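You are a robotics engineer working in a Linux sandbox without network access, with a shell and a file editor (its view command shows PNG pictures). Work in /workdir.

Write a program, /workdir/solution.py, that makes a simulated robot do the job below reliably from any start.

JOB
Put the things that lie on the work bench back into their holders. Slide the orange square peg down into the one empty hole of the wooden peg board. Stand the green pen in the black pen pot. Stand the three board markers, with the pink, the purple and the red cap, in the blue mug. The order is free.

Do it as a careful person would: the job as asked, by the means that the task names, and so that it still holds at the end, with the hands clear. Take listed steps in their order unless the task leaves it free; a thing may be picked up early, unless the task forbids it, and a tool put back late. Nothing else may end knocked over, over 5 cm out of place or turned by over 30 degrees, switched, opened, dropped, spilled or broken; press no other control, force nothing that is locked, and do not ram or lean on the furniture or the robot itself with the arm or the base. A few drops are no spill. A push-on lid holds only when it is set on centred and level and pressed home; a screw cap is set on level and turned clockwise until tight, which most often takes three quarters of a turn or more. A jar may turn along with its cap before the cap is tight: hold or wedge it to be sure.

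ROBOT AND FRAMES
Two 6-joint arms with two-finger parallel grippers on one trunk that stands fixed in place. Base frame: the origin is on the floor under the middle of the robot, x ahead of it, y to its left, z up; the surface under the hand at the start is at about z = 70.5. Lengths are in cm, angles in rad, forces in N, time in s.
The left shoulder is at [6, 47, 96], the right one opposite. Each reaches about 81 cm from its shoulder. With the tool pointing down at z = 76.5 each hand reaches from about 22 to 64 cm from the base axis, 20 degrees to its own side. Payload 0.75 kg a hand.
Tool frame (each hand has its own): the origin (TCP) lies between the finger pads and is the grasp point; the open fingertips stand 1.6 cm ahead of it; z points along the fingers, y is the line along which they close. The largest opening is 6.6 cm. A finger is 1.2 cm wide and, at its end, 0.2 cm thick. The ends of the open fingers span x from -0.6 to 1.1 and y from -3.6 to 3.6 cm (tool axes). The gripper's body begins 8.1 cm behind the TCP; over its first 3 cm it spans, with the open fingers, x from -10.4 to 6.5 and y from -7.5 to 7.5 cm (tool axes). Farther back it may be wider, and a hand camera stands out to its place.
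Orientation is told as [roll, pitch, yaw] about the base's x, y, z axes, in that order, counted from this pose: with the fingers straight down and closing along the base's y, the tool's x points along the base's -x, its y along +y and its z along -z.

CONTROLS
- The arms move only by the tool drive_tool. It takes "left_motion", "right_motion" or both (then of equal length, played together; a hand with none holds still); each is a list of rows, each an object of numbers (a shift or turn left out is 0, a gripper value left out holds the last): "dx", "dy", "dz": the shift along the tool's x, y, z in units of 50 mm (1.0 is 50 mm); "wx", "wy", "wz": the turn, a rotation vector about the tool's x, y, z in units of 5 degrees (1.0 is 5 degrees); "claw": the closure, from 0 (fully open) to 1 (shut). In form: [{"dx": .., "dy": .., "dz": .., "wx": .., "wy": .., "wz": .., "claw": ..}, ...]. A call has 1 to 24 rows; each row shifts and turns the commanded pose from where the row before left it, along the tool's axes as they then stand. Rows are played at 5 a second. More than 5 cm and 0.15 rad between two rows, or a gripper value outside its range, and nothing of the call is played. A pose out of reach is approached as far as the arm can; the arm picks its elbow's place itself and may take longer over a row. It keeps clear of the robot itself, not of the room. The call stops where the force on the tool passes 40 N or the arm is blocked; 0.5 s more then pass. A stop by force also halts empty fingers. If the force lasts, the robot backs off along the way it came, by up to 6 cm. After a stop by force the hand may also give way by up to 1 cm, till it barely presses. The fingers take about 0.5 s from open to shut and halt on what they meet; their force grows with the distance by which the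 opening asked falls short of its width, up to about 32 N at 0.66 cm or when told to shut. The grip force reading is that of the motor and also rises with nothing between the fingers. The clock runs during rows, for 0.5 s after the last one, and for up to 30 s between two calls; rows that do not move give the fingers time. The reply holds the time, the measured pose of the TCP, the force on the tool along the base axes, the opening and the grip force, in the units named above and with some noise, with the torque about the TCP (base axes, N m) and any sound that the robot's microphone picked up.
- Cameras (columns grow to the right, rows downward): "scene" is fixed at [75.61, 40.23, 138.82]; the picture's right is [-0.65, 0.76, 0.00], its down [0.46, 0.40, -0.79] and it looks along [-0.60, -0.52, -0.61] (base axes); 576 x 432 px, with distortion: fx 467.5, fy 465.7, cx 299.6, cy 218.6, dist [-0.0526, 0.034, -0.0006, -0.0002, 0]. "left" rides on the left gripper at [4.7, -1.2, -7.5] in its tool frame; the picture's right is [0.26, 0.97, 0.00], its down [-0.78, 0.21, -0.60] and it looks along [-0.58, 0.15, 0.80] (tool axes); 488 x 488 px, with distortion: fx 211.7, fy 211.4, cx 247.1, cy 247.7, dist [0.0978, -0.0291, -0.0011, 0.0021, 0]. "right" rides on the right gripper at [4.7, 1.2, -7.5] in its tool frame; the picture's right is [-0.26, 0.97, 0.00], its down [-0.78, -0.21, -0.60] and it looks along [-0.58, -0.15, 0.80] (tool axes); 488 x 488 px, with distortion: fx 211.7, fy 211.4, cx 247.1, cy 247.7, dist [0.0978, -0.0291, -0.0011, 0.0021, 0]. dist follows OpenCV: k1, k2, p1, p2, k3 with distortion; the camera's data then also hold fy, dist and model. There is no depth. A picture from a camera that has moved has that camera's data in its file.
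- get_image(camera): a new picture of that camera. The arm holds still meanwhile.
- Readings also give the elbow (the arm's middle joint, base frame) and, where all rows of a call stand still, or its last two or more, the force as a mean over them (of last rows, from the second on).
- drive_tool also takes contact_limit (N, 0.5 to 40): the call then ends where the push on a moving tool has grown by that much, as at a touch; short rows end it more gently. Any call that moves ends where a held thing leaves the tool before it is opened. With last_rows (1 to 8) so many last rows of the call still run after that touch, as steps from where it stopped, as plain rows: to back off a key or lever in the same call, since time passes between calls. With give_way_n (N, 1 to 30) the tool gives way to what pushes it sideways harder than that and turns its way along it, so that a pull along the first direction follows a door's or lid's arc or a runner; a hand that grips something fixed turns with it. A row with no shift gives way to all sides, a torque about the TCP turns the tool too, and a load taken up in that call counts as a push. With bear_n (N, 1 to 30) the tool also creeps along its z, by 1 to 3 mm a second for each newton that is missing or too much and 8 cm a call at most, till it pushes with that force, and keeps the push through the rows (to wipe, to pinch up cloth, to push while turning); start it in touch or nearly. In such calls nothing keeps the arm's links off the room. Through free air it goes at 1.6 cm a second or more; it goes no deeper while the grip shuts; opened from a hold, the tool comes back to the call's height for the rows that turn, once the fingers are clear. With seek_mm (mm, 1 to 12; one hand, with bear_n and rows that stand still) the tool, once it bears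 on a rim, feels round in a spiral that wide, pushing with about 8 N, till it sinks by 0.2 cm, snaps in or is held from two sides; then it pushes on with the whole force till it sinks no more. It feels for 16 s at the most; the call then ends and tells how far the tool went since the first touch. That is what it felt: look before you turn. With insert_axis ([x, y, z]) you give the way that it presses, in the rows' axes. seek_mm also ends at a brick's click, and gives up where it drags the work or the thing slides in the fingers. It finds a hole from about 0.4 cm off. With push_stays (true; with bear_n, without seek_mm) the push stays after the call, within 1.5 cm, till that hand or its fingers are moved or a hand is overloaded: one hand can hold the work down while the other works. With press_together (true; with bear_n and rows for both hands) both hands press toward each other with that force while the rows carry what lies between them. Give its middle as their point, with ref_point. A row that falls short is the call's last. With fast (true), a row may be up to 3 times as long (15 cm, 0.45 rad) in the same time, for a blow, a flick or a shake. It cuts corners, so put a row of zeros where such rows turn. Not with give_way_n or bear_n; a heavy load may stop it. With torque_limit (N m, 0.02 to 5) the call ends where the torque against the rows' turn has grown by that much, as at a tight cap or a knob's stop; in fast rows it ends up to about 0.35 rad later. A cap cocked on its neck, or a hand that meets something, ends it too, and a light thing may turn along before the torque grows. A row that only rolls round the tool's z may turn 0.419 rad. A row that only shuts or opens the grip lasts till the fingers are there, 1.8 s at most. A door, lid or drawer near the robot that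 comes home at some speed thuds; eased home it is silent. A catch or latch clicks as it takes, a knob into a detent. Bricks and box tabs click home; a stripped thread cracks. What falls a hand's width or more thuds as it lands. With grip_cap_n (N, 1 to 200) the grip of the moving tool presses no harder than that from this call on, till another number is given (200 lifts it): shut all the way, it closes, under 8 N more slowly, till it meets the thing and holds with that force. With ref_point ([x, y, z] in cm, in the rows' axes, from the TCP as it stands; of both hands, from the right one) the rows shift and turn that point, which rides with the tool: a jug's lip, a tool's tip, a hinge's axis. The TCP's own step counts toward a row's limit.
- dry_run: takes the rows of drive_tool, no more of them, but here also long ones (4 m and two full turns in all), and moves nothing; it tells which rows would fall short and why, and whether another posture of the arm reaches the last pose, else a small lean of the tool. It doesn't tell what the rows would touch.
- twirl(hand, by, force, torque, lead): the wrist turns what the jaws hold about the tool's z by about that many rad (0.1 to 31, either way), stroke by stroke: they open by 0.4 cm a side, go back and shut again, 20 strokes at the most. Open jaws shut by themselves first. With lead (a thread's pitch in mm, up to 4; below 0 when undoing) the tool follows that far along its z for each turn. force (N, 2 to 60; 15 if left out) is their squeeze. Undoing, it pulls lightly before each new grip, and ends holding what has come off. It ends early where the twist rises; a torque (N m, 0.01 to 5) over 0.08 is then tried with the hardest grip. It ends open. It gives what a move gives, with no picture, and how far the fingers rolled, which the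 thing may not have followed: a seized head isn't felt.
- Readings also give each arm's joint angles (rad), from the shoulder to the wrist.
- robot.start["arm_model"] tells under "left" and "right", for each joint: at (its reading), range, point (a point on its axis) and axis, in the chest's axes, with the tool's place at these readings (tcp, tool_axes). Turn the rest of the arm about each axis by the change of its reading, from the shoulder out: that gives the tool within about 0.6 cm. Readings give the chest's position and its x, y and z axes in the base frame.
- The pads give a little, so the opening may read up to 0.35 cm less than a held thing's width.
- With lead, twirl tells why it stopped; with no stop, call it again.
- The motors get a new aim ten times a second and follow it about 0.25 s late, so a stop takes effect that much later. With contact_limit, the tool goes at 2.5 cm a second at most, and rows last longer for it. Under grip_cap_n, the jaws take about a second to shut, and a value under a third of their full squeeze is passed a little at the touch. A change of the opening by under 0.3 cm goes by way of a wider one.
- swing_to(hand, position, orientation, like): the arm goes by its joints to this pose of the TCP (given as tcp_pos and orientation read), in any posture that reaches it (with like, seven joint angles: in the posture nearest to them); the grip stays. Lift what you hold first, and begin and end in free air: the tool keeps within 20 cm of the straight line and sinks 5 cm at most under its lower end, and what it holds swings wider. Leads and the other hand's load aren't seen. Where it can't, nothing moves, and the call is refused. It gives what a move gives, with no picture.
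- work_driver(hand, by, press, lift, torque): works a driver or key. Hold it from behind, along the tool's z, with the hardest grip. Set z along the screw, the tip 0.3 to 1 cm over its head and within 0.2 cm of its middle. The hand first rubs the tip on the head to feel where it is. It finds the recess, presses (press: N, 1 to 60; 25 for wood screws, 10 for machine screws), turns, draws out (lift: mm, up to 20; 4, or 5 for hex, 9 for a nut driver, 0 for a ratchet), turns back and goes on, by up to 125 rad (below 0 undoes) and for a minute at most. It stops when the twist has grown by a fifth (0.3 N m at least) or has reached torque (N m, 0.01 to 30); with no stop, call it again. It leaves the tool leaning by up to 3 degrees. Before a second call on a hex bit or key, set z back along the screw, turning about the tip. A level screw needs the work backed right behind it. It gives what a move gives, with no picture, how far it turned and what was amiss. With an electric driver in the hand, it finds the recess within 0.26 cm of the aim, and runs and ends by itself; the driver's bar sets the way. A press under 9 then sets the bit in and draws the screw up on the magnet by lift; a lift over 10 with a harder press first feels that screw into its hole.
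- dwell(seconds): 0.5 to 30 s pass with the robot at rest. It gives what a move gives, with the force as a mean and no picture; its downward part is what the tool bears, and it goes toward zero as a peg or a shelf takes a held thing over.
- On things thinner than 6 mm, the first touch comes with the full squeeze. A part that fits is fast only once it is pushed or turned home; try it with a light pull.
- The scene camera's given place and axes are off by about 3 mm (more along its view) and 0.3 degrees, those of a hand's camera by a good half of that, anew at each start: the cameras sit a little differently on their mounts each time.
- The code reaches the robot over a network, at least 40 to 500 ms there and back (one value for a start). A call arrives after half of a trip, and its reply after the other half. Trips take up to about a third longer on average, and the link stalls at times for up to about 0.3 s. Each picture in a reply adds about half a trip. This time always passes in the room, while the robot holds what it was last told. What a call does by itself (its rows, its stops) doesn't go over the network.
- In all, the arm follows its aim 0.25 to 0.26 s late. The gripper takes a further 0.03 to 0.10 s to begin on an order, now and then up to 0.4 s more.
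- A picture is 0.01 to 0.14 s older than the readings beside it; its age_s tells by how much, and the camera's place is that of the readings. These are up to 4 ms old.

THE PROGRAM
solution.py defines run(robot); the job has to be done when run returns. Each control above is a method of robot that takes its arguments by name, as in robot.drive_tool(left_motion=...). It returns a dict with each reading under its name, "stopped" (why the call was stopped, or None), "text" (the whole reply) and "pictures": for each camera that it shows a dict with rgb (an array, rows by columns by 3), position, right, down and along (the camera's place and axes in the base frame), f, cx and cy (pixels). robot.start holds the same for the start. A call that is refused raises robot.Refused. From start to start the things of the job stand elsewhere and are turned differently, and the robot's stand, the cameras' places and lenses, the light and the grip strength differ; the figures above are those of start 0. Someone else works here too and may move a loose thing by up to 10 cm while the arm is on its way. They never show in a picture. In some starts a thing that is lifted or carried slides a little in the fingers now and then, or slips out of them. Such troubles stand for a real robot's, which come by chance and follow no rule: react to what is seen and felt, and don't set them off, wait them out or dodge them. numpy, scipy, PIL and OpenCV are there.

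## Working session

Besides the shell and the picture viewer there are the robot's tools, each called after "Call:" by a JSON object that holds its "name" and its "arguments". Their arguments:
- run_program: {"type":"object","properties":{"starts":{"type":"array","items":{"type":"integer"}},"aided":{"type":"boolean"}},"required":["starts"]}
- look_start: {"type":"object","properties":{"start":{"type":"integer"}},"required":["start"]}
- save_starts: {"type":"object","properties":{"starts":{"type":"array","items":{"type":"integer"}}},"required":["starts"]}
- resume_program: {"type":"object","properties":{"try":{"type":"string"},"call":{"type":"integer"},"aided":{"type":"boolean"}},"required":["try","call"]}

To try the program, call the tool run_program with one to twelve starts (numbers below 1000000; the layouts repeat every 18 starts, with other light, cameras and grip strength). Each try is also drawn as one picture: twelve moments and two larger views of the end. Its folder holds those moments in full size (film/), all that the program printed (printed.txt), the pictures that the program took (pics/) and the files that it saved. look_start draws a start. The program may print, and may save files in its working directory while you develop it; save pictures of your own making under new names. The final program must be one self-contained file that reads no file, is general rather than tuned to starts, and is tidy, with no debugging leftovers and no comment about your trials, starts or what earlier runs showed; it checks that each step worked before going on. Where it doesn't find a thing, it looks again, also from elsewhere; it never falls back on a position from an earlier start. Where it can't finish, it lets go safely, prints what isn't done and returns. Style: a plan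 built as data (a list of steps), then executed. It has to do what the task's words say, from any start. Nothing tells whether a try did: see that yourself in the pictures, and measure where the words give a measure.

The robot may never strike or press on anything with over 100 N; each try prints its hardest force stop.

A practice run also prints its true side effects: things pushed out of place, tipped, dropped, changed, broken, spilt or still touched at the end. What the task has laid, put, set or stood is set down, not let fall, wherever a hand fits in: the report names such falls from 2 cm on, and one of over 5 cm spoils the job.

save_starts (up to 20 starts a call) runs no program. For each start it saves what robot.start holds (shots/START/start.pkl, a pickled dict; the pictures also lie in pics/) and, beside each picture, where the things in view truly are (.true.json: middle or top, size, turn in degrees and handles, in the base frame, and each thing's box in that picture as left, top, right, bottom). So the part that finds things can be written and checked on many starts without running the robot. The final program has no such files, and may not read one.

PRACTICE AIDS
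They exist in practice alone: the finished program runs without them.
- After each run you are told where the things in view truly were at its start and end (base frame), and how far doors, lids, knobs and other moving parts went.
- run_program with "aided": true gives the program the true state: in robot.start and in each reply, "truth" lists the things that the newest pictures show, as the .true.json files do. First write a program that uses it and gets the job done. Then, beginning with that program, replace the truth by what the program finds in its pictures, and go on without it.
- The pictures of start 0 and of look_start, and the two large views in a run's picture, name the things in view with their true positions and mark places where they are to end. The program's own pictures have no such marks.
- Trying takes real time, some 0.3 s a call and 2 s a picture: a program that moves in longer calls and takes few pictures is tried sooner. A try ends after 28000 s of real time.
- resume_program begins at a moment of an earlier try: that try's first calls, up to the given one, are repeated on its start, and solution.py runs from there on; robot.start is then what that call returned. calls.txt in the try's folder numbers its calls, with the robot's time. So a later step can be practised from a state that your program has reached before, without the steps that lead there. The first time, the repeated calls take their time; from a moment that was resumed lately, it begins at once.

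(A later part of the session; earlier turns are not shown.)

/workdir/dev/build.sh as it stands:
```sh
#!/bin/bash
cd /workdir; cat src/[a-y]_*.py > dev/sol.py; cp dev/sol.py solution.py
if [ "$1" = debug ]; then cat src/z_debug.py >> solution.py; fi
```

Call:
{"name": "run_program", "arguments": {"starts": [300,301,302,303,304,305,306,307,308,309,310,311], "aided": false}}

```text
start 300: the program ran to its end; ended at 656 s after 244 calls; force stops 0; side effects: none; picture: runs/022_start300/film.png
truly, at the start (base frame, cm): square peg middle [48.4, 15.6, 74.2], turned -149.0 degrees; left peg hole top [57.0, 6.5, 71.3], turned -90.0 degrees; pen middle [38.0, 17.6, 71.0], turned 179.0 degrees; pen pot middle [51.6, 24.9, 75.4], turned 6.0 degrees; board marker middle [36.9, -10.1, 71.4], turned -90.0 degrees; mug middle [48.6, -26.3, 75.2], turned 119.0 degrees; board marker middle [34.7, 5.9, 71.4], turned -90.0 degrees; board marker middle [43.7, 3.9, 71.4], turned -90.0 degrees; marker cap middle [42.8, -10.1, 71.4], turned -90.0 degrees; marker cap middle [40.5, 5.9, 71.4], turned -90.0 degrees; kitchen scale tare button middle [51.4, 36.5, 72.4], slid to -0.0 (shut 0.0, open 0.2); square peg middle [57.0, -4.5, 75.0], turned -90.0 degrees; marker cap middle [49.5, 3.9, 71.4], turned -90.0 degrees
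truly, at the end (base frame, cm): square peg middle [57.0, 6.4, 75.0], turned 179.0 degrees; left peg hole top [57.0, 6.5, 71.3], turned -90.0 degrees; pen middle [53.0, 22.6, 77.9], turned 119.0 degrees; pen pot middle [51.6, 24.9, 75.4], turned 6.0 degrees; board marker middle [50.3, -25.4, 79.2], turned 149.0 degrees; mug middle [48.6, -26.3, 75.2], turned 119.0 degrees; board marker middle [48.7, -29.2, 79.2], turned 148.0 degrees; board marker middle [48.0, -27.1, 79.2], turned 69.0 degrees
truly, parts that move: kitchen scale tare button slides from 0 (shut) to 2 (open) mm: -0 at the start, -0 to -0 on the way, -0 at the end; dial turns from 0 (shut) to 355 (open) degrees: 0 at the start, 0 to 0 on the way, 0 at the end
done: orange peg into the peg board
done: pink marker into the blue mug
done: purple marker into the blue mug
done: red marker into the blue mug
done: green pen into the pen pot

start 301: the program ran to its end; ended at 800 s after 312 calls; force stops 0; side effects: none; picture: runs/022_start301/film.png
truly, at the start (base frame, cm): square peg middle [42.4, -3.0, 74.2], turned 17.0 degrees; left peg hole top [57.0, 6.5, 71.3], turned -90.0 degrees; pen middle [26.5, 15.9, 71.0], turned -36.0 degrees; pen pot middle [53.0, 18.7, 75.4], turned 151.0 degrees; board marker middle [36.9, -10.1, 71.4], turned -90.0 degrees; mug middle [49.9, -24.0, 75.2], turned -33.0 degrees; board marker middle [34.7, 5.9, 71.4], turned -90.0 degrees; board marker middle [43.7, 3.9, 71.4], turned -90.0 degrees; marker cap middle [42.8, -10.1, 71.4], turned -90.0 degrees; marker cap middle [40.5, 5.9, 71.4], turned -90.0 degrees; square peg middle [57.0, -4.5, 75.0], turned -90.0 degrees; marker cap middle [49.5, 3.9, 71.4], turned -90.0 degrees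; square peg middle [57.0, 1.0, 75.0], turned -90.0 degrees; peg board middle [57.0, 1.0, 72.2], turned -90.0 degrees
truly, at the end (base frame, cm): square peg middle [57.0, 6.4, 75.0], turned 88.0 degrees; left peg hole top [57.0, 6.5, 71.3], turned -90.0 degrees; pen middle [55.7, 18.6, 77.9], turned -6.0 degrees; pen pot middle [53.0, 18.7, 75.4], turned 151.0 degrees; board marker middle [50.1, -21.2, 79.2], turned 109.0 degrees; mug middle [49.9, -24.0, 75.2], turned -32.0 degrees; board marker middle [46.7, -23.3, 79.2], turned 143.0 degrees; board marker middle [49.4, -24.6, 79.2], turned -149.0 degrees
truly, parts that move: kitchen scale tare button slides from 0 (shut) to 2 (open) mm: -0 at the start, -0 to -0 on the way, -0 at the end; dial turns from 0 (shut) to 355 (open) degrees: 0 at the start, 0 to 0 on the way, 0 at the end
trouble: the red marker does not come to rest above its place
done: orange peg into the peg board
done: pink marker into the blue mug
done: purple marker into the blue mug
done: red marker into the blue mug
done: green pen into the pen pot

start 302: the program ran to its end; ended at 679 s after 282 calls; force stops 0; side effects: none; picture: runs/022_start302/film.png
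truly, at the start (base frame, cm): square peg middle [47.6, 1.1, 74.2], turned 137.0 degrees; left peg hole top [57.0, -3.5, 71.3], turned -90.0 degrees; pen middle [26.5, 16.0, 71.0], turned -103.0 degrees; pen pot middle [44.4, 8.8, 75.4], turned 91.0 degrees; board marker middle [36.9, -20.1, 71.4], turned -90.0 degrees; mug middle [55.8, -25.4, 75.2], turned 26.0 degrees; board marker middle [34.6, -4.1, 71.4], turned -90.0 degrees; board marker middle [43.6, -6.1, 71.4], turned -90.0 degrees; marker cap middle [40.5, -4.1, 71.4], turned -90.0 degrees; marker cap middle [42.8, -20.1, 71.4], turned -90.0 degrees; marker cap middle [49.5, -6.1, 71.4], turned -90.0 degrees; kitchen scale tare button middle [51.4, 26.5, 72.4], slid to -0.0 (shut 0.0, open 0.2); square peg middle [57.0, -9.0, 75.0], turned -90.0 degrees; square peg middle [57.0, -14.5, 75.0], turned -90.0 degrees; peg board middle [57.0, -9.0, 72.2], turned -90.0 degrees; kitchen scale middle [60.0, 32.0, 71.4], turned -90.0 degrees
truly, at the end (base frame, cm): square peg middle [56.9, -3.6, 75.0], turned 90.0 degrees; left peg hole top [57.0, -3.5, 71.3], turned -90.0 degrees; pen middle [47.1, 8.9, 77.9], turned -168.0 degrees; pen pot middle [44.4, 8.8, 75.4], turned 91.0 degrees; board marker middle [55.4, -24.0, 79.2], turned 165.0 degrees; mug middle [55.8, -25.4, 75.2], turned 26.0 degrees; board marker middle [53.5, -27.6, 79.2], turned 123.0 degrees; board marker middle [52.8, -25.1, 79.2], turned 58.0 degrees
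truly, parts that move: kitchen scale tare button slides from 0 (shut) to 2 (open) mm: -0 at the start, -0 to -0 on the way, -0 at the end
done: orange peg into the peg board
done: pink marker into the blue mug
done: purple marker into the blue mug
done: red marker into the blue mug
done: green pen into the pen pot

start 303: the program ran to its end; ended at 792 s after 310 calls; force stops 0; side effects: none; picture: runs/022_start303/film.png
truly, at the start (base frame, cm): square peg middle [43.6, 10.8, 74.2], turned -2.0 degrees; left peg hole top [52.0, 6.5, 71.3], turned -90.0 degrees; pen middle [27.1, 11.8, 71.0], turned -165.0 degrees; pen pot middle [37.6, 30.4, 75.4], turned -108.0 degrees; board marker middle [31.9, -10.1, 71.4], turned -90.0 degrees; mug middle [41.5, -21.9, 75.2], turned -25.0 degrees; board marker middle [29.6, 5.9, 71.4], turned -90.0 degrees; board marker middle [38.6, 3.9, 71.4], turned -90.0 degrees; marker cap middle [37.8, -10.1, 71.4], turned -90.0 degrees; square peg middle [52.0, -4.5, 75.0], turned -90.0 degrees; square peg middle [52.0, 1.0, 75.0], turned -90.0 degrees; marker cap middle [35.5, 5.9, 71.4], turned -90.0 degrees; marker cap middle [44.5, 3.9, 71.4], turned -90.0 degrees; peg board middle [52.0, 1.0, 72.2], turned -90.0 degrees; kitchen scale tare button middle [46.4, 36.5, 72.4], slid to -0.0 (shut 0.0, open 0.2)
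truly, at the end (base frame, cm): square peg middle [51.9, 6.6, 75.0], turned -91.0 degrees; left peg hole top [52.0, 6.5, 71.3], turned -90.0 degrees; pen middle [36.4, 28.0, 77.9], turned 63.0 degrees; pen pot middle [37.6, 30.4, 75.4], turned -108.0 degrees; board marker middle [41.2, -19.1, 79.2], turned 163.0 degrees; mug middle [41.5, -21.9, 75.2], turned -24.0 degrees; board marker middle [39.0, -22.7, 79.2], turned -164.0 degrees; board marker middle [38.4, -20.5, 79.2], turned 18.0 degrees
truly, parts that move: kitchen scale tare button slides from 0 (shut) to 2 (open) mm: -0 at the start, -0 to -0 on the way, -0 at the end
done: orange peg into the peg board
done: pink marker into the blue mug
done: purple marker into the blue mug
done: red marker into the blue mug
done: green pen into the pen pot

start 304: the program ran to its end; ended at 702 s after 264 calls; force stops 0; side effects: none; picture: runs/022_start304/film.png
truly, at the start (base frame, cm): square peg middle [50.6, 14.2, 74.2], turned 130.0 degrees; left peg hole top [57.0, 6.5, 71.3], turned -90.0 degrees; pen middle [26.6, 18.9, 71.0], turned 118.0 degrees; pen pot middle [59.4, 27.1, 75.4], turned 100.0 degrees; board marker middle [36.9, -10.1, 71.4], turned -90.0 degrees; mug middle [52.6, -21.2, 75.2], turned 114.0 degrees; board marker middle [34.6, 5.9, 71.4], turned -90.0 degrees; board marker middle [43.6, 3.9, 71.4], turned -90.0 degrees; marker cap middle [42.8, -10.1, 71.4], turned -90.0 degrees; marker cap middle [40.5, 5.9, 71.4], turned -90.0 degrees; square peg middle [57.0, -4.5, 75.0], turned -90.0 degrees; square peg middle [57.0, 1.0, 75.0], turned -90.0 degrees; marker cap middle [49.5, 3.9, 71.4], turned -90.0 degrees; peg board middle [57.0, 1.0, 72.2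], turned -90.0 degrees; kitchen scale tare button middle [51.4, 36.5, 72.4], slid to -0.0 (shut 0.0, open 0.2)
truly, at the end (base frame, cm): square peg middle [57.0, 6.5, 75.0], turned 89.0 degrees; left peg hole top [56.9, 6.5, 71.3], turned -90.0 degrees; pen middle [58.1, 24.9, 77.9], turned 51.0 degrees; pen pot middle [59.4, 27.1, 75.4], turned 100.0 degrees; board marker middle [54.4, -20.5, 79.2], turned 149.0 degrees; mug middle [52.6, -21.2, 75.2], turned 114.0 degrees; board marker middle [52.5, -24.0, 79.2], turned 38.0 degrees; board marker middle [51.9, -21.5, 79.2], turned 61.0 degrees
truly, parts that move: kitchen scale tare button slides from 0 (shut) to 2 (open) mm: -0 at the start, -0 to -0 on the way, -0 at the end; dial turns from 0 (shut) to 355 (open) degrees: 0 at the start, 0 to 0 on the way, 0 at the end
done: orange peg into the peg board
done: pink marker into the blue mug
done: purple marker into the blue mug
done: red marker into the blue mug
done: green pen into the pen pot

start 305: the program ran to its end; ended at 969 s after 392 calls; force stops 0; side effects: none; picture: runs/022_start305/film.png
truly, at the start (base frame, cm): square peg middle [51.7, 13.2, 74.2], turned 157.0 degrees; left peg hole top [62.0, 11.5, 71.3], turned -90.0 degrees; pen middle [27.6, 23.0, 71.0], turned -85.0 degrees; pen pot middle [51.4, 23.5, 75.4], turned -119.0 degrees; board marker middle [41.9, -5.1, 71.4], turned -90.0 degrees; mug middle [50.4, -14.8, 75.2], turned 91.0 degrees; board marker middle [39.6, 10.9, 71.4], turned -90.0 degrees; board marker middle [48.6, 8.9, 71.4], turned -90.0 degrees; marker cap middle [47.8, -5.1, 71.4], turned -90.0 degrees; marker cap middle [45.5, 10.9, 71.4], turned -90.0 degrees; square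 peg middle [62.0, 0.5, 75.0], turned -90.0 degrees; marker cap middle [54.5, 8.9, 71.4], turned -90.0 degrees; square peg middle [62.0, 6.0, 75.0], turned -90.0 degrees; kitchen scale tare button middle [56.4, 41.5, 72.4], slid to -0.0 (shut 0.0, open 0.2); peg board middle [62.0, 6.0, 72.2], turned -90.0 degrees
truly, at the end (base frame, cm): square peg middle [62.0, 11.4, 75.0], turned 180.0 degrees; left peg hole top [62.0, 11.4, 71.3], turned -90.0 degrees; pen middle [54.0, 23.5, 77.9], turned -169.0 degrees; pen pot middle [51.4, 23.5, 75.4], turned -119.0 degrees; board marker middle [49.2, -14.3, 79.2], turned -171.0 degrees; mug middle [50.4, -14.8, 75.2], turned 91.0 degrees; board marker middle [51.0, -14.5, 78.8], turned -156.0 degrees; board marker middle [49.6, -18.0, 79.2], turned -150.0 degrees
truly, parts that move: kitchen scale tare button slides from 0 (shut) to 2 (open) mm: -0 at the start, -0 to -0 on the way, -0 at the end
trouble: the planned grip does not suit the orange peg
trouble: the planned grip does not suit the orange peg
trouble: no way to put down the red marker as it is held
trouble: the left arm stopped: stopped in row 11 (left hand): the held thing left the tool; the commanded pose is now the measured one
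trouble: the planned grip does not suit the orange peg
trouble: the planned grip does not suit the orange peg
done: orange peg into the peg board
done: pink marker into the blue mug
done: purple marker into the blue mug
done: red marker into the blue mug
done: green pen into the pen pot

start 306: the program ran to its end; ended at 619 s after 236 calls; force stops 0; side effects: none; picture: runs/022_start306/film.png
truly, at the start (base frame, cm): square peg middle [41.6, -5.1, 74.2], turned -45.0 degrees; left peg hole top [52.0, 1.5, 71.3], turned -90.0 degrees; pen middle [30.3, 14.4, 71.0], turned -96.0 degrees; pen pot middle [41.0, 15.5, 75.4], turned -115.0 degrees; board marker middle [31.9, -15.1, 71.4], turned -90.0 degrees; mug middle [33.7, -24.0, 75.2], turned -15.0 degrees; board marker middle [29.6, 0.9, 71.4], turned -90.0 degrees; board marker middle [38.6, -1.1, 71.4], turned -90.0 degrees; marker cap middle [37.8, -15.1, 71.4], turned -90.0 degrees; square peg middle [52.0, -9.5, 75.0], turned -90.0 degrees; square peg middle [52.0, -4.0, 75.0], turned -90.0 degrees; marker cap middle [35.5, 0.9, 71.4], turned -90.0 degrees; marker cap middle [44.5, -1.1, 71.4], turned -90.0 degrees; peg board middle [52.0, -4.0, 72.2], turned -90.0 degrees; wooden bar middle [70.5, -18.5, 72.6], turned -84.0 degrees; knobbly ball middle [69.7, -29.6, 74.2]
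truly, at the end (base frame, cm): square peg middle [52.0, 1.5, 75.0], turned -1.0 degrees; left peg hole top [52.0, 1.5, 71.3], turned -90.0 degrees; pen middle [40.0, 13.0, 77.9], turned -109.0 degrees; pen pot middle [41.0, 15.5, 75.4], turned -115.0 degrees; board marker middle [30.6, -21.7, 77.5], turned 61.0 degrees; mug middle [33.7, -24.0, 75.2], turned -15.0 degrees; board marker middle [33.8, -23.6, 79.2], turned -170.0 degrees; board marker middle [29.7, -24.5, 79.2], turned -177.0 degrees; marker cap middle [29.9, -21.1, 83.3], turned 61.0 degrees
truly, parts that move: kitchen scale tare button slides from 0 (shut) to 2 (open) mm: -0 at the start, -0 to -0 on the way, -0 at the end
done: orange peg into the peg board
done: pink marker into the blue mug
done: purple marker into the blue mug
done: red marker into the blue mug
done: green pen into the pen pot

start 307: the program ran to its end; ended at 817 s after 301 calls; force stops 0; side effects: none; picture: runs/022_start307/film.png
truly, at the start (base frame, cm): square peg middle [45.2, 8.5, 74.2], turned 61.0 degrees; left peg hole top [52.0, 6.5, 71.3], turned -90.0 degrees; pen middle [31.8, 16.2, 71.0], turned 93.0 degrees; pen pot middle [44.7, 18.0, 75.4], turned 111.0 degrees; board marker middle [31.9, -10.1, 71.4], turned -90.0 degrees; mug middle [46.6, -25.8, 75.2], turned 38.0 degrees; board marker middle [29.7, 5.9, 71.4], turned -90.0 degrees; board marker middle [38.7, 3.9, 71.4], turned -90.0 degrees; marker cap middle [37.8, -10.1, 71.4], turned -90.0 degrees; square peg middle [52.0, -4.5, 75.0], turned -90.0 degrees; marker cap middle [35.5, 5.9, 71.4], turned -90.0 degrees; square peg middle [52.0, 1.0, 75.0], turned -90.0 degrees; marker cap middle [44.5, 3.9, 71.4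], turned -90.0 degrees; peg board middle [52.0, 1.0, 72.2], turned -90.0 degrees; kitchen scale tare button middle [46.4, 36.5, 72.4], slid to -0.0 (shut 0.0, open 0.2)
truly, at the end (base frame, cm): square peg middle [45.2, 8.5, 74.2], turned 61.0 degrees; left peg hole top [52.0, 6.5, 71.3], turned -90.0 degrees; pen middle [46.1, 15.8, 77.9], turned 127.0 degrees; pen pot middle [44.7, 18.0, 75.4], turned 111.0 degrees; board marker middle [47.2, -28.4, 79.2], turned 22.0 degrees; mug middle [46.6, -25.8, 75.2], turned 38.0 degrees; board marker middle [46.1, -25.3, 79.2], turned 89.0 degrees; board marker middle [45.1, -29.1, 78.8], turned 116.0 degrees
truly, parts that move: kitchen scale tare button slides from 0 (shut) to 2 (open) mm: -0 at the start, -0 to -0 on the way, -0 at the end; dial turns from 0 (shut) to 355 (open) degrees: 0 at the start, 0 to 0 on the way, 0 at the end
trouble: the planned grip does not suit the orange peg
trouble: the planned grip does not suit the orange peg
trouble: the planned grip does not suit the orange peg
trouble: the planned grip does not suit the orange peg
trouble: the planned grip does not suit the orange peg
trouble: the planned grip does not suit the orange peg
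trouble: the planned grip does not suit the orange peg
trouble: the planned grip does not suit the orange peg
NOT done: orange peg into the peg board
done: pink marker into the blue mug
done: purple marker into the blue mug
done: red marker into the blue mug
done: green pen into the pen pot

start 308: the program ran to its end; ended at 773 s after 303 calls; force stops 0; side effects: none; picture: runs/022_start308/film.png
truly, at the start (base frame, cm): square peg middle [49.9, 17.9, 74.2], turned 22.0 degrees; left peg hole top [57.0, 16.5, 71.3], turned -90.0 degrees; pen middle [25.8, 27.9, 71.0], turned -13.0 degrees; pen pot middle [44.2, 26.4, 75.4], turned 123.0 degrees; board marker middle [36.9, -0.1, 71.4], turned -90.0 degrees; mug middle [47.4, -17.8, 75.2], turned -165.0 degrees; board marker middle [34.7, 15.9, 71.4], turned -90.0 degrees; board marker middle [43.7, 13.9, 71.4], turned -90.0 degrees; marker cap middle [42.8, -0.1, 71.4], turned -90.0 degrees; marker cap middle [40.5, 15.9, 71.4], turned -90.0 degrees; square peg middle [57.0, 5.5, 75.0], turned -90.0 degrees; square peg middle [57.0, 11.0, 75.0], turned -90.0 degrees; marker cap middle [49.5, 13.9, 71.4], turned -90.0 degrees; peg board middle [57.0, 11.0, 72.2], turned -90.0 degrees
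truly, at the end (base frame, cm): square peg middle [56.9, 16.4, 75.0], turned 0.0 degrees; left peg hole top [56.9, 16.4, 71.3], turned -90.0 degrees; pen middle [46.9, 26.4, 77.9], turned 1.0 degrees; pen pot middle [44.2, 26.4, 75.4], turned 123.0 degrees; board marker middle [48.0, -15.0, 79.2], turned -166.0 degrees; mug middle [47.4, -17.8, 75.2], turned -165.0 degrees; board marker middle [50.7, -18.2, 79.2], turned -159.0 degrees; board marker middle [48.4, -18.8, 79.2], turned 143.0 degrees
truly, parts that move: kitchen scale tare button slides from 0 (shut) to 2 (open) mm: -0 at the start, -0 to -0 on the way, -0 at the end
done: orange peg into the peg board
done: pink marker into the blue mug
done: purple marker into the blue mug
done: red marker into the blue mug
done: green pen into the pen pot

start 309: the program ran to its end; ended at 686 s after 248 calls; force stops 0; side effects: none; picture: runs/022_start309/film.png
truly, at the start (base frame, cm): square peg middle [31.3, 6.6, 74.2], turned 106.0 degrees; left peg hole top [52.0, 1.5, 71.3], turned -90.0 degrees; pen middle [26.4, 31.6, 71.0], turned -152.0 degrees; pen pot middle [47.8, 12.4, 75.4], turned -169.0 degrees; board marker middle [31.9, -15.1, 71.4], turned -90.0 degrees; mug middle [42.3, -28.7, 75.2], turned 77.0 degrees; board marker middle [29.6, 0.9, 71.4], turned -90.0 degrees; board marker middle [38.6, -1.1, 71.4], turned -90.0 degrees; kitchen scale tare button middle [46.4, 31.5, 72.4], slid to -0.0 (shut 0.0, open 0.2); marker cap middle [37.8, -15.1, 71.4], turned -90.0 degrees; marker cap middle [35.5, 0.9, 71.4], turned -90.0 degrees; square peg middle [52.0, -9.5, 75.0], turned -90.0 degrees; square peg middle [52.0, -4.0, 75.0], turned -90.0 degrees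; marker cap middle [44.5, -1.1, 71.4], turned -90.0 degrees; kitchen scale middle [55.0, 37.0, 71.4], turned -90.0 degrees; peg board middle [52.0, -4.0, 72.2], turned -90.0 degrees
truly, at the end (base frame, cm): square peg middle [51.8, 1.7, 75.0], turned -90.0 degrees; left peg hole top [52.0, 1.5, 71.3], turned -90.0 degrees; pen middle [48.9, 10.0, 77.8], turned 115.0 degrees; pen pot middle [47.8, 12.4, 75.4], turned -169.0 degrees; board marker middle [40.5, -29.5, 79.2], turned 35.0 degrees; mug middle [42.3, -28.7, 75.2], turned 77.0 degrees; board marker middle [41.0, -31.9, 77.4], turned -40.0 degrees; board marker middle [42.5, -29.6, 77.4], turned -145.0 degrees; marker cap middle [41.0, -31.9, 83.3], turned -40.0 degrees; marker cap middle [42.5, -29.6, 83.3], turned -145.0 degrees; marker cap middle [40.5, -29.5, 73.3], turned 35.0 degrees; kitchen scale tare button middle [46.4, 31.5, 72.4], slid to -0.0 (shut 0.0, open 0.2)
truly, parts that move: kitchen scale tare button slides from 0 (shut) to 2 (open) mm: -0 at the start, -0 to -0 on the way, -0 at the end
done: orange peg into the peg board
done: pink marker into the blue mug
done: purple marker into the blue mug
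done: red marker into the blue mug
done: green pen into the pen pot

start 310: the program ran to its end; ended at 676 s after 266 calls; force stops 0; side effects: none; picture: runs/022_start310/film.png
truly, at the start (base frame, cm): square peg middle [34.4, 13.0, 74.2], turned -73.0 degrees; left peg hole top [52.0, 1.5, 71.3], turned -90.0 degrees; pen middle [29.2, 13.7, 71.0], turned 105.0 degrees; pen pot middle [46.1, 14.7, 75.4], turned 63.0 degrees; board marker middle [31.9, -15.1, 71.4], turned -90.0 degrees; mug middle [52.3, -25.0, 75.2], turned -34.0 degrees; board marker middle [29.6, 0.9, 71.4], turned -90.0 degrees; board marker middle [38.6, -1.1, 71.4], turned -90.0 degrees; marker cap middle [35.5, 0.9, 71.4], turned -90.0 degrees; marker cap middle [44.5, -1.1, 71.4], turned -90.0 degrees; square peg middle [52.0, -4.0, 75.0], turned -90.0 degrees; peg board middle [52.0, -4.0, 72.2], turned -90.0 degrees; marker cap middle [37.8, -15.1, 71.4], turned -90.0 degrees; square peg middle [52.0, -9.5, 75.0], turned -90.0 degrees; kitchen scale middle [55.0, 37.0, 71.4], turned -90.0 degrees
truly, at the end (base frame, cm): square peg middle [51.9, 1.6, 75.0], turned 179.0 degrees; left peg hole top [52.0, 1.5, 71.3], turned -90.0 degrees; pen middle [55.7, 18.4, 77.9], turned 135.0 degrees; pen pot middle [54.1, 20.6, 75.4], turned 65.0 degrees; board marker middle [50.3, -21.7, 79.1], turned 103.0 degrees; mug middle [52.3, -25.0, 75.2], turned -34.0 degrees; board marker middle [52.7, -23.7, 78.6], turned 80.0 degrees; board marker middle [49.3, -23.9, 79.2], turned 136.0 degrees
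truly, parts that move: kitchen scale tare button slides from 0 (shut) to 2 (open) mm: -0 at the start, -0 to -0 on the way, -0 at the end; dial turns from 0 (shut) to 355 (open) degrees: 0 at the start, 0 to 0 on the way, 0 at the end
done: orange peg into the peg board
done: pink marker into the blue mug
done: purple marker into the blue mug
done: red marker into the blue mug
done: green pen into the pen pot

start 311: the program ran to its end; ended at 584 s after 244 calls; force stops 0; side effects: none; picture: runs/022_start311/film.png
truly, at the start (base frame, cm): square peg middle [41.6, 8.7, 74.2], turned 97.0 degrees; left peg hole top [52.0, 6.5, 71.3], turned -90.0 degrees; pen middle [29.7, 37.7, 71.0], turned -29.0 degrees; pen pot middle [39.6, 22.1, 75.4], turned 143.0 degrees; board marker middle [31.9, -10.1, 71.4], turned -90.0 degrees; mug middle [39.4, -21.5, 75.2], turned -175.0 degrees; board marker middle [29.6, 5.9, 71.4], turned -90.0 degrees; board marker middle [38.6, 3.9, 71.4], turned -90.0 degrees; marker cap middle [37.8, -10.1, 71.4], turned -90.0 degrees; square peg middle [52.0, -4.5, 75.0], turned -90.0 degrees; square peg middle [52.0, 1.0, 75.0], turned -90.0 degrees; marker cap middle [35.5, 5.9, 71.4], turned -90.0 degrees; marker cap middle [44.5, 3.9, 71.4], turned -90.0 degrees; kitchen scale tare button middle [46.4, 36.5, 72.4], slid to -0.0 (shut 0.0, open 0.2); peg board middle [52.0, 1.0, 72.2], turned -90.0 degrees; kitchen scale middle [55.0, 42.0, 71.4], turned -90.0 degrees
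truly, at the end (base frame, cm): square peg middle [51.9, 6.6, 75.0], turned 0.0 degrees; left peg hole top [52.0, 6.5, 71.3], turned -90.0 degrees; pen middle [38.6, 19.9, 77.8], turned -117.0 degrees; pen pot middle [39.6, 22.1, 75.4], turned 143.0 degrees; board marker middle [40.4, -19.0, 79.2], turned -148.0 degrees; mug middle [39.4, -21.5, 75.2], turned -175.0 degrees; board marker middle [39.4, -20.5, 78.8], turned -166.0 degrees; board marker middle [43.0, -21.4, 79.2], turned -167.0 degrees; kitchen scale tare button middle [46.4, 36.5, 72.4], slid to -0.0 (shut 0.0, open 0.2); kitchen scale middle [55.0, 42.0, 71.4], turned -90.0 degrees
truly, parts that move: kitchen scale tare button slides from 0 (shut) to 2 (open) mm: -0 at the start, -0 to -0 on the way, -0 at the end; dial turns from 0 (shut) to 355 (open) degrees: 0 at the start, 0 to 0 on the way, 0 at the end
done: orange peg into the peg board
done: pink marker into the blue mug
done: purple marker into the blue mug
done: red marker into the blue mug
done: green pen into the pen pot
```

View /workdir/runs/022_start307/film.png

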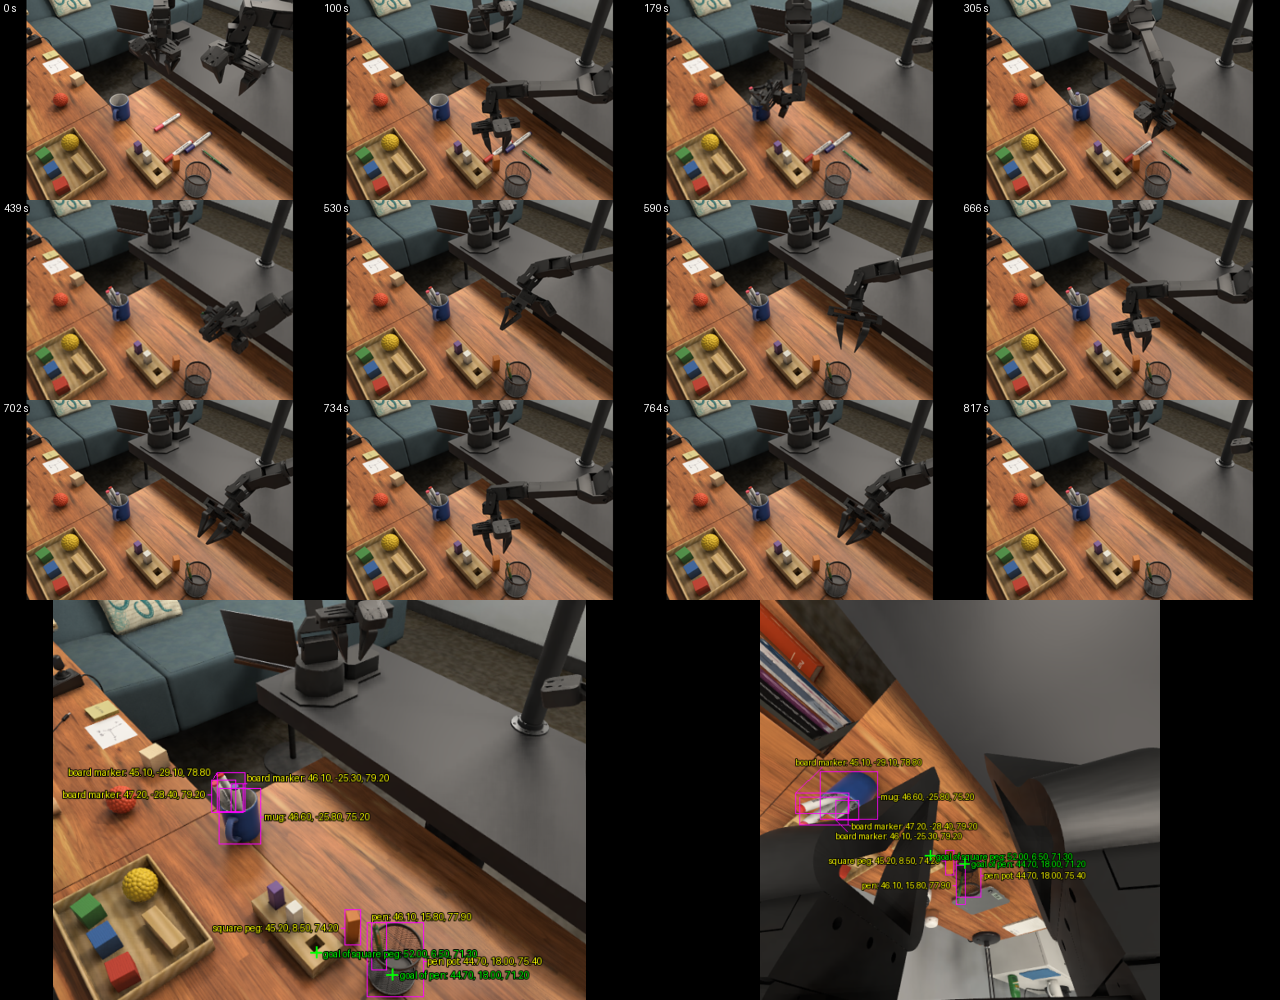

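View /workdir/runs/022_start305/film.png

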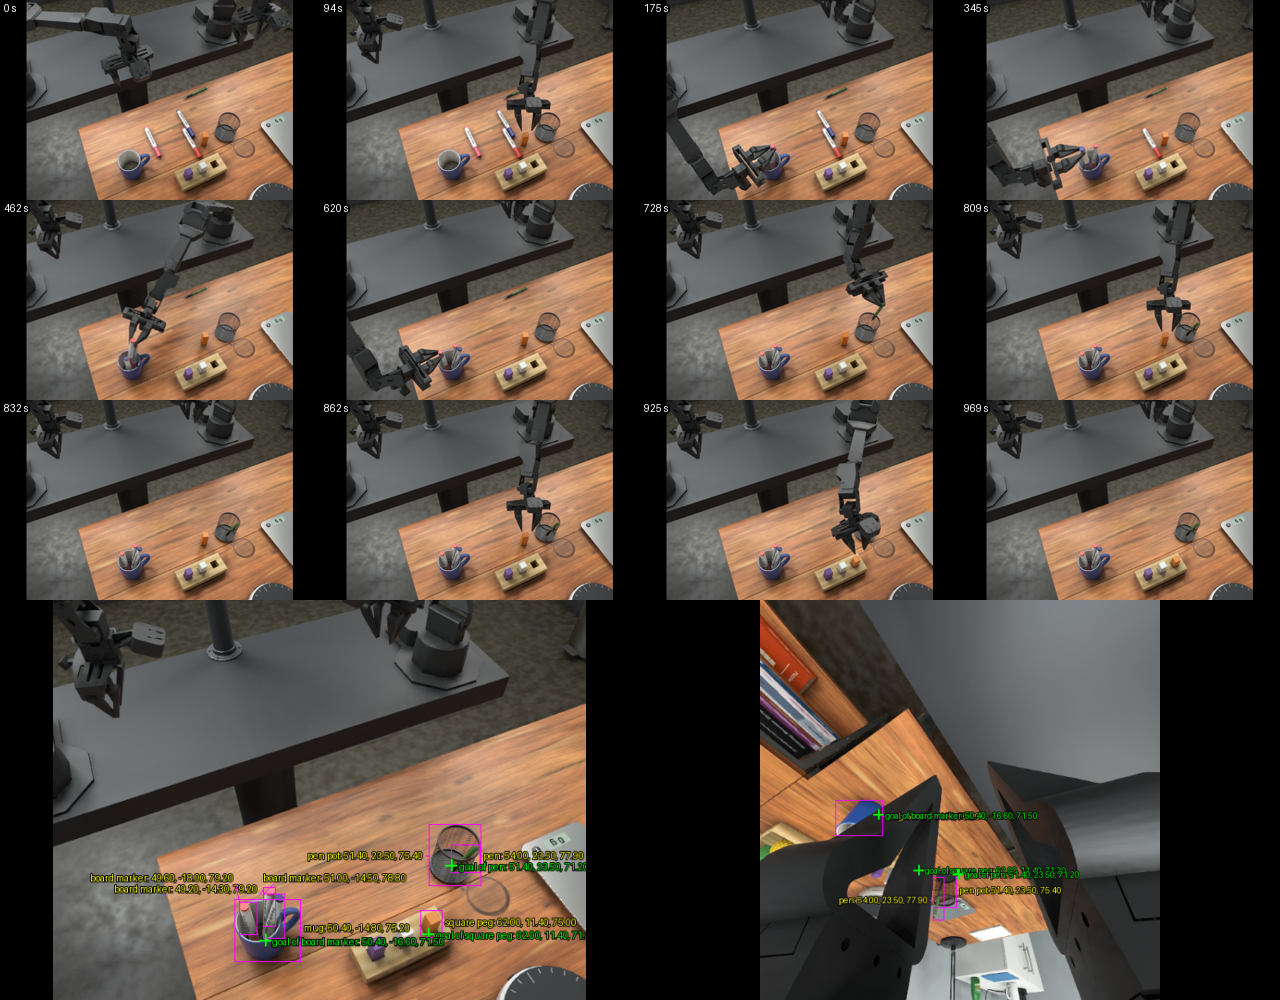

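```bash
cd /workdir && cp solution.py dev/final_v1.py && cp -r src dev/src_v1 && dev/build.sh debug && cat dev/sumry.py dev/show.py dev/replay.py dev/plan1.py
```

```text
import sys,re,glob,pickle,numpy as np
# per run: troubles, timing and end truth check
for d in sorted(glob.glob('/workdir/runs/%s*'%sys.argv[1])):
    t=open(d+'/log.txt').read();L=pickle.load(open(d+'/log.pkl','rb'))
    print(d.split('/')[-1],len(L),'looks;','widths',re.findall(r'took width (\S+)',t),'feet z',re.findall(r'LET GO foot \[ *\S+ +\S+ +([\d.]+)',t))
    for m in re.findall(r'\[ *(\d+) +[\d.]+\] (RAISE .*|PRINT NOT.*)',t): print('    ',m[0],m[1][:110])
from logs import *
# show.py RUN thing|- span look...
L=load_log(sys.argv[1]);tiles=[]
for k in map(int,sys.argv[4:]):
    e=L[k];J=sight_of(e['after']);t=[t for n,t in J.things.items() if sys.argv[2] in n]
    for d in e['views']:
        im=tile(view_of(d,J),J,t[0].pose[:3,3] if t and t[0].pose is not None else None,400,float(sys.argv[3]));cv2.putText(im,str(k),(4,16),0,0.6,(255,255,255),2);tiles.append(im)
sheet(tiles,4)
from logs import *
import sol,time
# replay.py RUN [thing span look...] : sequential replay of the tracker, with errors against truth
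def true_centres(T,base):
    o={}
    for t in T or []:
        if 'centre' in t: o.setdefault(t['name'],[]).append((carry(base,t['centre']),t))
    return o
def err(t,C):
    n={'orange peg':'square peg','green pen':'pen','blue mug':'mug'}.get(t.name,'board marker' if 'marker' in t.name else t.name)
    if n not in C or t.pose is None: return np.nan
    p=t.pose[:3,3]
    if 'marker' in n: p=carry(t.pose,[0,0,-0.875])
    if n=='mug': return min(norm((c-1.9*about(EZ,np.radians(x['yaw']))[:,0]-p)[:2]) for c,x in C[n])
    if n in('pen pot','peg board'): return min(norm((c-p)[:2]) for c,x in C[n])
    return min(norm(c-p) for c,x in C[n])
last={}
_j=sol.judge
def judge(model,pose,views,others):
    f=_j(model,pose,views,others);last[pose.tobytes()]=f;last.setdefault(id(model),[]).append(f);return f
sol.judge=judge
def replay(run,show=None,upto=999):
    L=load_log(run);prev=None;tiles=[]
    for k,e in enumerate(L[:upto+1]):
        J=sight_of(e['before'])
        if prev:
            for n,t in J.things.items():
                b,a=e['before']['things'][n],L[k-1]['after']['things'][n]
                if b[0] is not None and a[0] is not None and np.allclose(b[0],a[0]) or k==1: t.pose,t.model,t.fresh=prev.things[n].pose,prev.things[n].model,prev.things[n].fresh
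            for a,p in zip(J.arms,prev.arms):
                if a.load and p.load and a.load.name==p.load.name: a.grip=p.grip
        V=[view_of(d,J) for d in e['views']];last.clear();t0=time.time();J.sight.update(V);t0=time.time()-t0
        C=true_centres(e['truth'],L[-1]['after']['arms'][0]['base']);out=[]
        for n,t in J.things.items():
            fs=last.get(id(t.model),[]);f=last.get(t.pose.tobytes()) if t.pose is not None else None
            f=f or (max(fs,key=lambda f:f.score) if fs else Fit(None,0,0,0))
            tag='H' if any(a.load is t for a in J.arms) else 'S' if t.holder else ''
            out.append('%s%s%s %.2f%s e%.1f'%(n.split()[0][:4] if 'marker' in n else n.split()[1][:4],tag,'' if t.fresh else '?',f.score,'*' if len(fs)>1 else '',err(t,C)))
        print('%2d %d %.1fs'%(k,len(V),t0),' | '.join(out),flush=True);prev=J
        if show and k in show[2]:
            t=[t for n,t in J.things.items() if show[0] in n]
            for v in V:
                im=tile(v,J,t[0].pose[:3,3] if t and t[0].pose is not None else None,400,show[1]);cv2.putText(im,str(k),(4,16),0,0.6,(255,255,255),2);tiles.append(im)
    if tiles: sheet(tiles,4)
if __name__=='__main__':
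    sh=(sys.argv[2],float(sys.argv[3]),list(map(int,sys.argv[4:]))) if len(sys.argv)>2 else None
    replay(sys.argv[1],sh,max(sh[2]) if sh else 999)
import sys,time
from sol import *
from base import load,truth
np.set_printoptions(precision=2,suppress=True,linewidth=200)
def truths(T):
    hole=[t for t in T if t['name']=='left peg hole'][0]['top'];o={'board':frame(None,(hole[0],hole[1]-5.5,BENCH))}
    for t in T:
        n=t['name'];c=np.array(t.get('centre',[0,0,0]));yaw=about(EZ,np.radians(t.get('yaw',0)))
        if n=='board marker': o[{-17:'pink',-1:'purple',-3:'red'}[round(c[1]-hole[1])]]=frame(LYING,c+[0.875,0,0])
        if n=='pen':o['pen']=frame(yaw@about(EZ,np.pi)@LYING,c)
        if n=='pen pot':o['pot']=frame(None,(c[0],c[1],BENCH))
        if n=='mug':o['mug']=frame(yaw,np.r_[c[:2],BENCH]-1.9*yaw[:,0])
        if n=='square peg' and c[2]<74.6:o['peg']=frame(yaw,c)
    return o
def models(): return {'board':Board(5.5),'mug':Mug(),'pot':Pot(),'peg':Peg(),'pink':Marker('reddish','pink'),'purple':Marker('purple','purple'),'red':Marker('reddish','red'),'pen':Pen()}
class Rb: pass
def desc(r):
    z=r.grip[:3,2];end=-np.sign(r.grip[2,3])
    return '%s%+d a%.0f %.1f'%(r.arm.hand[0],end,np.degrees(np.arccos(z[2]*end)),r.cost)
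if __name__=='__main__':
  rng=np.random.default_rng(int(sys.argv[1]))
  for i in range(18):
    r=Rb();r.start=load(i);arms=[Arm(r,'left'),Arm(r,'right')]
    for a in arms: a.offsets=rng.normal(0,0.025,6)*(sys.argv[1]!='0')
    T=truths(truth(i));th={n:Thing(n,m,T[n]) for n,m in models().items()}
    S=Sight(r,arms,list(th.values()));S.grain=GrainMap(View(r.start['pictures']['scene']));P=Planner(S);out=[];t0=time.time()
    for n,h in (('peg','board'),('pink','mug'),('purple','mug'),('red','mug'),('pen','pot')):
        t,h=th[n],th[h];seats=P.seats_in(h,t);tag=''
        for bound in (8,12,np.inf):
            take=P.transfer(t,seats,t.model.grips,bound)
            if take or bound==np.inf: break
            s2=P.seats_on_the_way(t,h);take=P.transfer(t,s2,t.model.grips+[(1,t.model.length/2-0.5,0)])
            if not take: tag+='NORELAY%d '%len(s2.costs);continue
            lv=P.leave(take.arm,t,take.grip,s2);t.pose=lv.pose@inverse(lv.grip);tag+='RELAY(%s/%.1f->%s) '%(desc(take),lv.cost,t.pose[:2,3].round())
        if not take: out.append(n+tag+' FAIL');continue
        lv=P.leave(take.arm,t,take.grip,seats);a=take.arm
        a.joints=a.solve(take.raised(take.rise));a.load,a.grip,a.opening=t,take.grip,2*t.model.radius
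        try: k=len(P.route(a,a.solve(lv.raised(lv.rise))))
        except Trouble: k=-1
        a.load=None;t.pose=lv.pose@inverse(lv.grip);t.holder=h
        out.append('%s %s%s/%.1f%s'%(n,tag,desc(take),lv.cost,' NOROUTE'*(k<0)))
    out.append('OV '+''.join(''.join('-' if P.overlook(a,th[n].pose[:3,3],tn) is None else a.hand[0] for a in arms for tn in (0,1.2))+' ' for n in ('mug','pot','board')))
    print(i,'%.0fs'%(time.time()-t0),' | '.join(out),flush=True)
```

Call:
{"name": "run_program", "arguments": {"starts": [307,305,301], "aided": true}}

```text
start 307: the program ran to its end; ended at 856 s after 317 calls; force stops 0; side effects: none; picture: runs/023_start307/film.png
truly, at the start (base frame, cm): square peg middle [45.2, 8.5, 74.2], turned 61.0 degrees; left peg hole top [52.0, 6.5, 71.3], turned -90.0 degrees; pen middle [31.8, 16.2, 71.0], turned 93.0 degrees; pen pot middle [44.7, 18.0, 75.4], turned 111.0 degrees; board marker middle [31.9, -10.1, 71.4], turned -90.0 degrees; mug middle [46.6, -25.8, 75.2], turned 38.0 degrees; board marker middle [29.7, 5.9, 71.4], turned -90.0 degrees; board marker middle [38.7, 3.9, 71.4], turned -90.0 degrees; marker cap middle [37.8, -10.1, 71.4], turned -90.0 degrees; square peg middle [52.0, -4.5, 75.0], turned -90.0 degrees; marker cap middle [35.5, 5.9, 71.4], turned -90.0 degrees; square peg middle [52.0, 1.0, 75.0], turned -90.0 degrees; marker cap middle [44.5, 3.9, 71.4], turned -90.0 degrees; peg board middle [52.0, 1.0, 72.2], turned -90.0 degrees; kitchen scale tare button middle [46.4, 36.5, 72.4], slid to -0.0 (shut 0.0, open 0.2)
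truly, at the end (base frame, cm): square peg middle [45.2, 8.5, 74.2], turned 61.0 degrees; left peg hole top [52.0, 6.5, 71.3], turned -90.0 degrees; pen middle [46.1, 15.8, 77.9], turned 123.0 degrees; pen pot middle [44.7, 18.0, 75.4], turned 111.0 degrees; board marker middle [47.2, -28.5, 79.2], turned 28.0 degrees; mug middle [46.6, -25.8, 75.2], turned 38.0 degrees; board marker middle [46.0, -25.3, 79.2], turned 104.0 degrees; board marker middle [45.1, -28.7, 78.5], turned 116.0 degrees
truly, parts that move: kitchen scale tare button slides from 0 (shut) to 2 (open) mm: -0 at the start, -0 to -0 on the way, -0 at the end
[29] trouble: the planned grip does not suit the orange peg
[34] trouble: the planned grip does not suit the orange peg
[236] trouble: the planned grip does not suit the orange peg
[241] trouble: the planned grip does not suit the orange peg
[280] trouble: the planned grip does not suit the orange peg
[285] trouble: the planned grip does not suit the orange peg
[301] trouble: the planned grip does not suit the orange peg
[306] trouble: the planned grip does not suit the orange peg
[317] NOT done: orange peg into the peg board
cpu 182

start 305: the program ran to its end; ended at 825 s after 333 calls; force stops 0; side effects: none; picture: runs/023_start305/film.png
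truly, at the start (base frame, cm): square peg middle [51.7, 13.2, 74.2], turned 157.0 degrees; left peg hole top [62.0, 11.5, 71.3], turned -90.0 degrees; pen middle [27.6, 23.0, 71.0], turned -85.0 degrees; pen pot middle [51.4, 23.5, 75.4], turned -119.0 degrees; board marker middle [41.9, -5.1, 71.4], turned -90.0 degrees; mug middle [50.4, -14.8, 75.2], turned 91.0 degrees; board marker middle [39.6, 10.9, 71.4], turned -90.0 degrees; board marker middle [48.6, 8.9, 71.4], turned -90.0 degrees; marker cap middle [47.8, -5.1, 71.4], turned -90.0 degrees; marker cap middle [45.5, 10.9, 71.4], turned -90.0 degrees; square peg middle [62.0, 0.5, 75.0], turned -90.0 degrees; marker cap middle [54.5, 8.9, 71.4], turned -90.0 degrees; square peg middle [62.0, 6.0, 75.0], turned -90.0 degrees; kitchen scale tare button middle [56.4, 41.5, 72.4], slid to -0.0 (shut 0.0, open 0.2); peg board middle [62.0, 6.0, 72.2], turned -90.0 degrees
truly, at the end (base frame, cm): square peg middle [61.7, 11.7, 75.0], turned -180.0 degrees; left peg hole top [61.9, 11.5, 71.3], turned -90.0 degrees; pen middle [53.6, 22.3, 77.9], turned 176.0 degrees; pen pot middle [51.4, 23.5, 75.4], turned -119.0 degrees; board marker middle [52.8, -16.2, 79.1], turned 152.0 degrees; mug middle [50.4, -14.8, 75.2], turned 91.0 degrees; board marker middle [51.4, -14.8, 78.7], turned 48.0 degrees; board marker middle [50.5, -18.4, 79.2], turned 166.0 degrees
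truly, parts that move: kitchen scale tare button slides from 0 (shut) to 2 (open) mm: -0 at the start, -0 to -0 on the way, -0 at the end
[29] trouble: the planned grip does not suit the orange peg
[34] trouble: the planned grip does not suit the orange peg
[211] trouble: the fingers missed the green pen
[262] trouble: the planned grip does not suit the orange peg
[267] trouble: the planned grip does not suit the orange peg
cpu 156

start 301: the program ran to its end; ended at 643 s after 258 calls; force stops 0; side effects: none; picture: runs/023_start301/film.png
truly, at the start (base frame, cm): square peg middle [42.4, -3.0, 74.2], turned 17.0 degrees; left peg hole top [57.0, 6.5, 71.3], turned -90.0 degrees; pen middle [26.5, 15.9, 71.0], turned -36.0 degrees; pen pot middle [53.0, 18.7, 75.4], turned 151.0 degrees; board marker middle [36.9, -10.1, 71.4], turned -90.0 degrees; mug middle [49.9, -24.0, 75.2], turned -33.0 degrees; board marker middle [34.7, 5.9, 71.4], turned -90.0 degrees; board marker middle [43.7, 3.9, 71.4], turned -90.0 degrees; marker cap middle [42.8, -10.1, 71.4], turned -90.0 degrees; marker cap middle [40.5, 5.9, 71.4], turned -90.0 degrees; square peg middle [57.0, -4.5, 75.0], turned -90.0 degrees; marker cap middle [49.5, 3.9, 71.4], turned -90.0 degrees; square peg middle [57.0, 1.0, 75.0], turned -90.0 degrees; peg board middle [57.0, 1.0, 72.2], turned -90.0 degrees
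truly, at the end (base frame, cm): square peg middle [56.8, 6.7, 75.0], turned 88.0 degrees; left peg hole top [56.9, 6.6, 71.3], turned -90.0 degrees; pen middle [53.8, 16.4, 77.9], turned -80.0 degrees; pen pot middle [53.0, 18.7, 75.4], turned 151.0 degrees; board marker middle [49.8, -20.9, 79.2], turned 134.0 degrees; mug middle [49.9, -24.0, 75.2], turned -33.0 degrees; board marker middle [47.5, -24.4, 79.2], turned 153.0 degrees; board marker middle [47.1, -22.2, 79.2], turned 42.0 degrees
truly, parts that move: kitchen scale tare button slides from 0 (shut) to 2 (open) mm: -0 at the start, -0 to -0 on the way, -0 at the end
cpu 88
```

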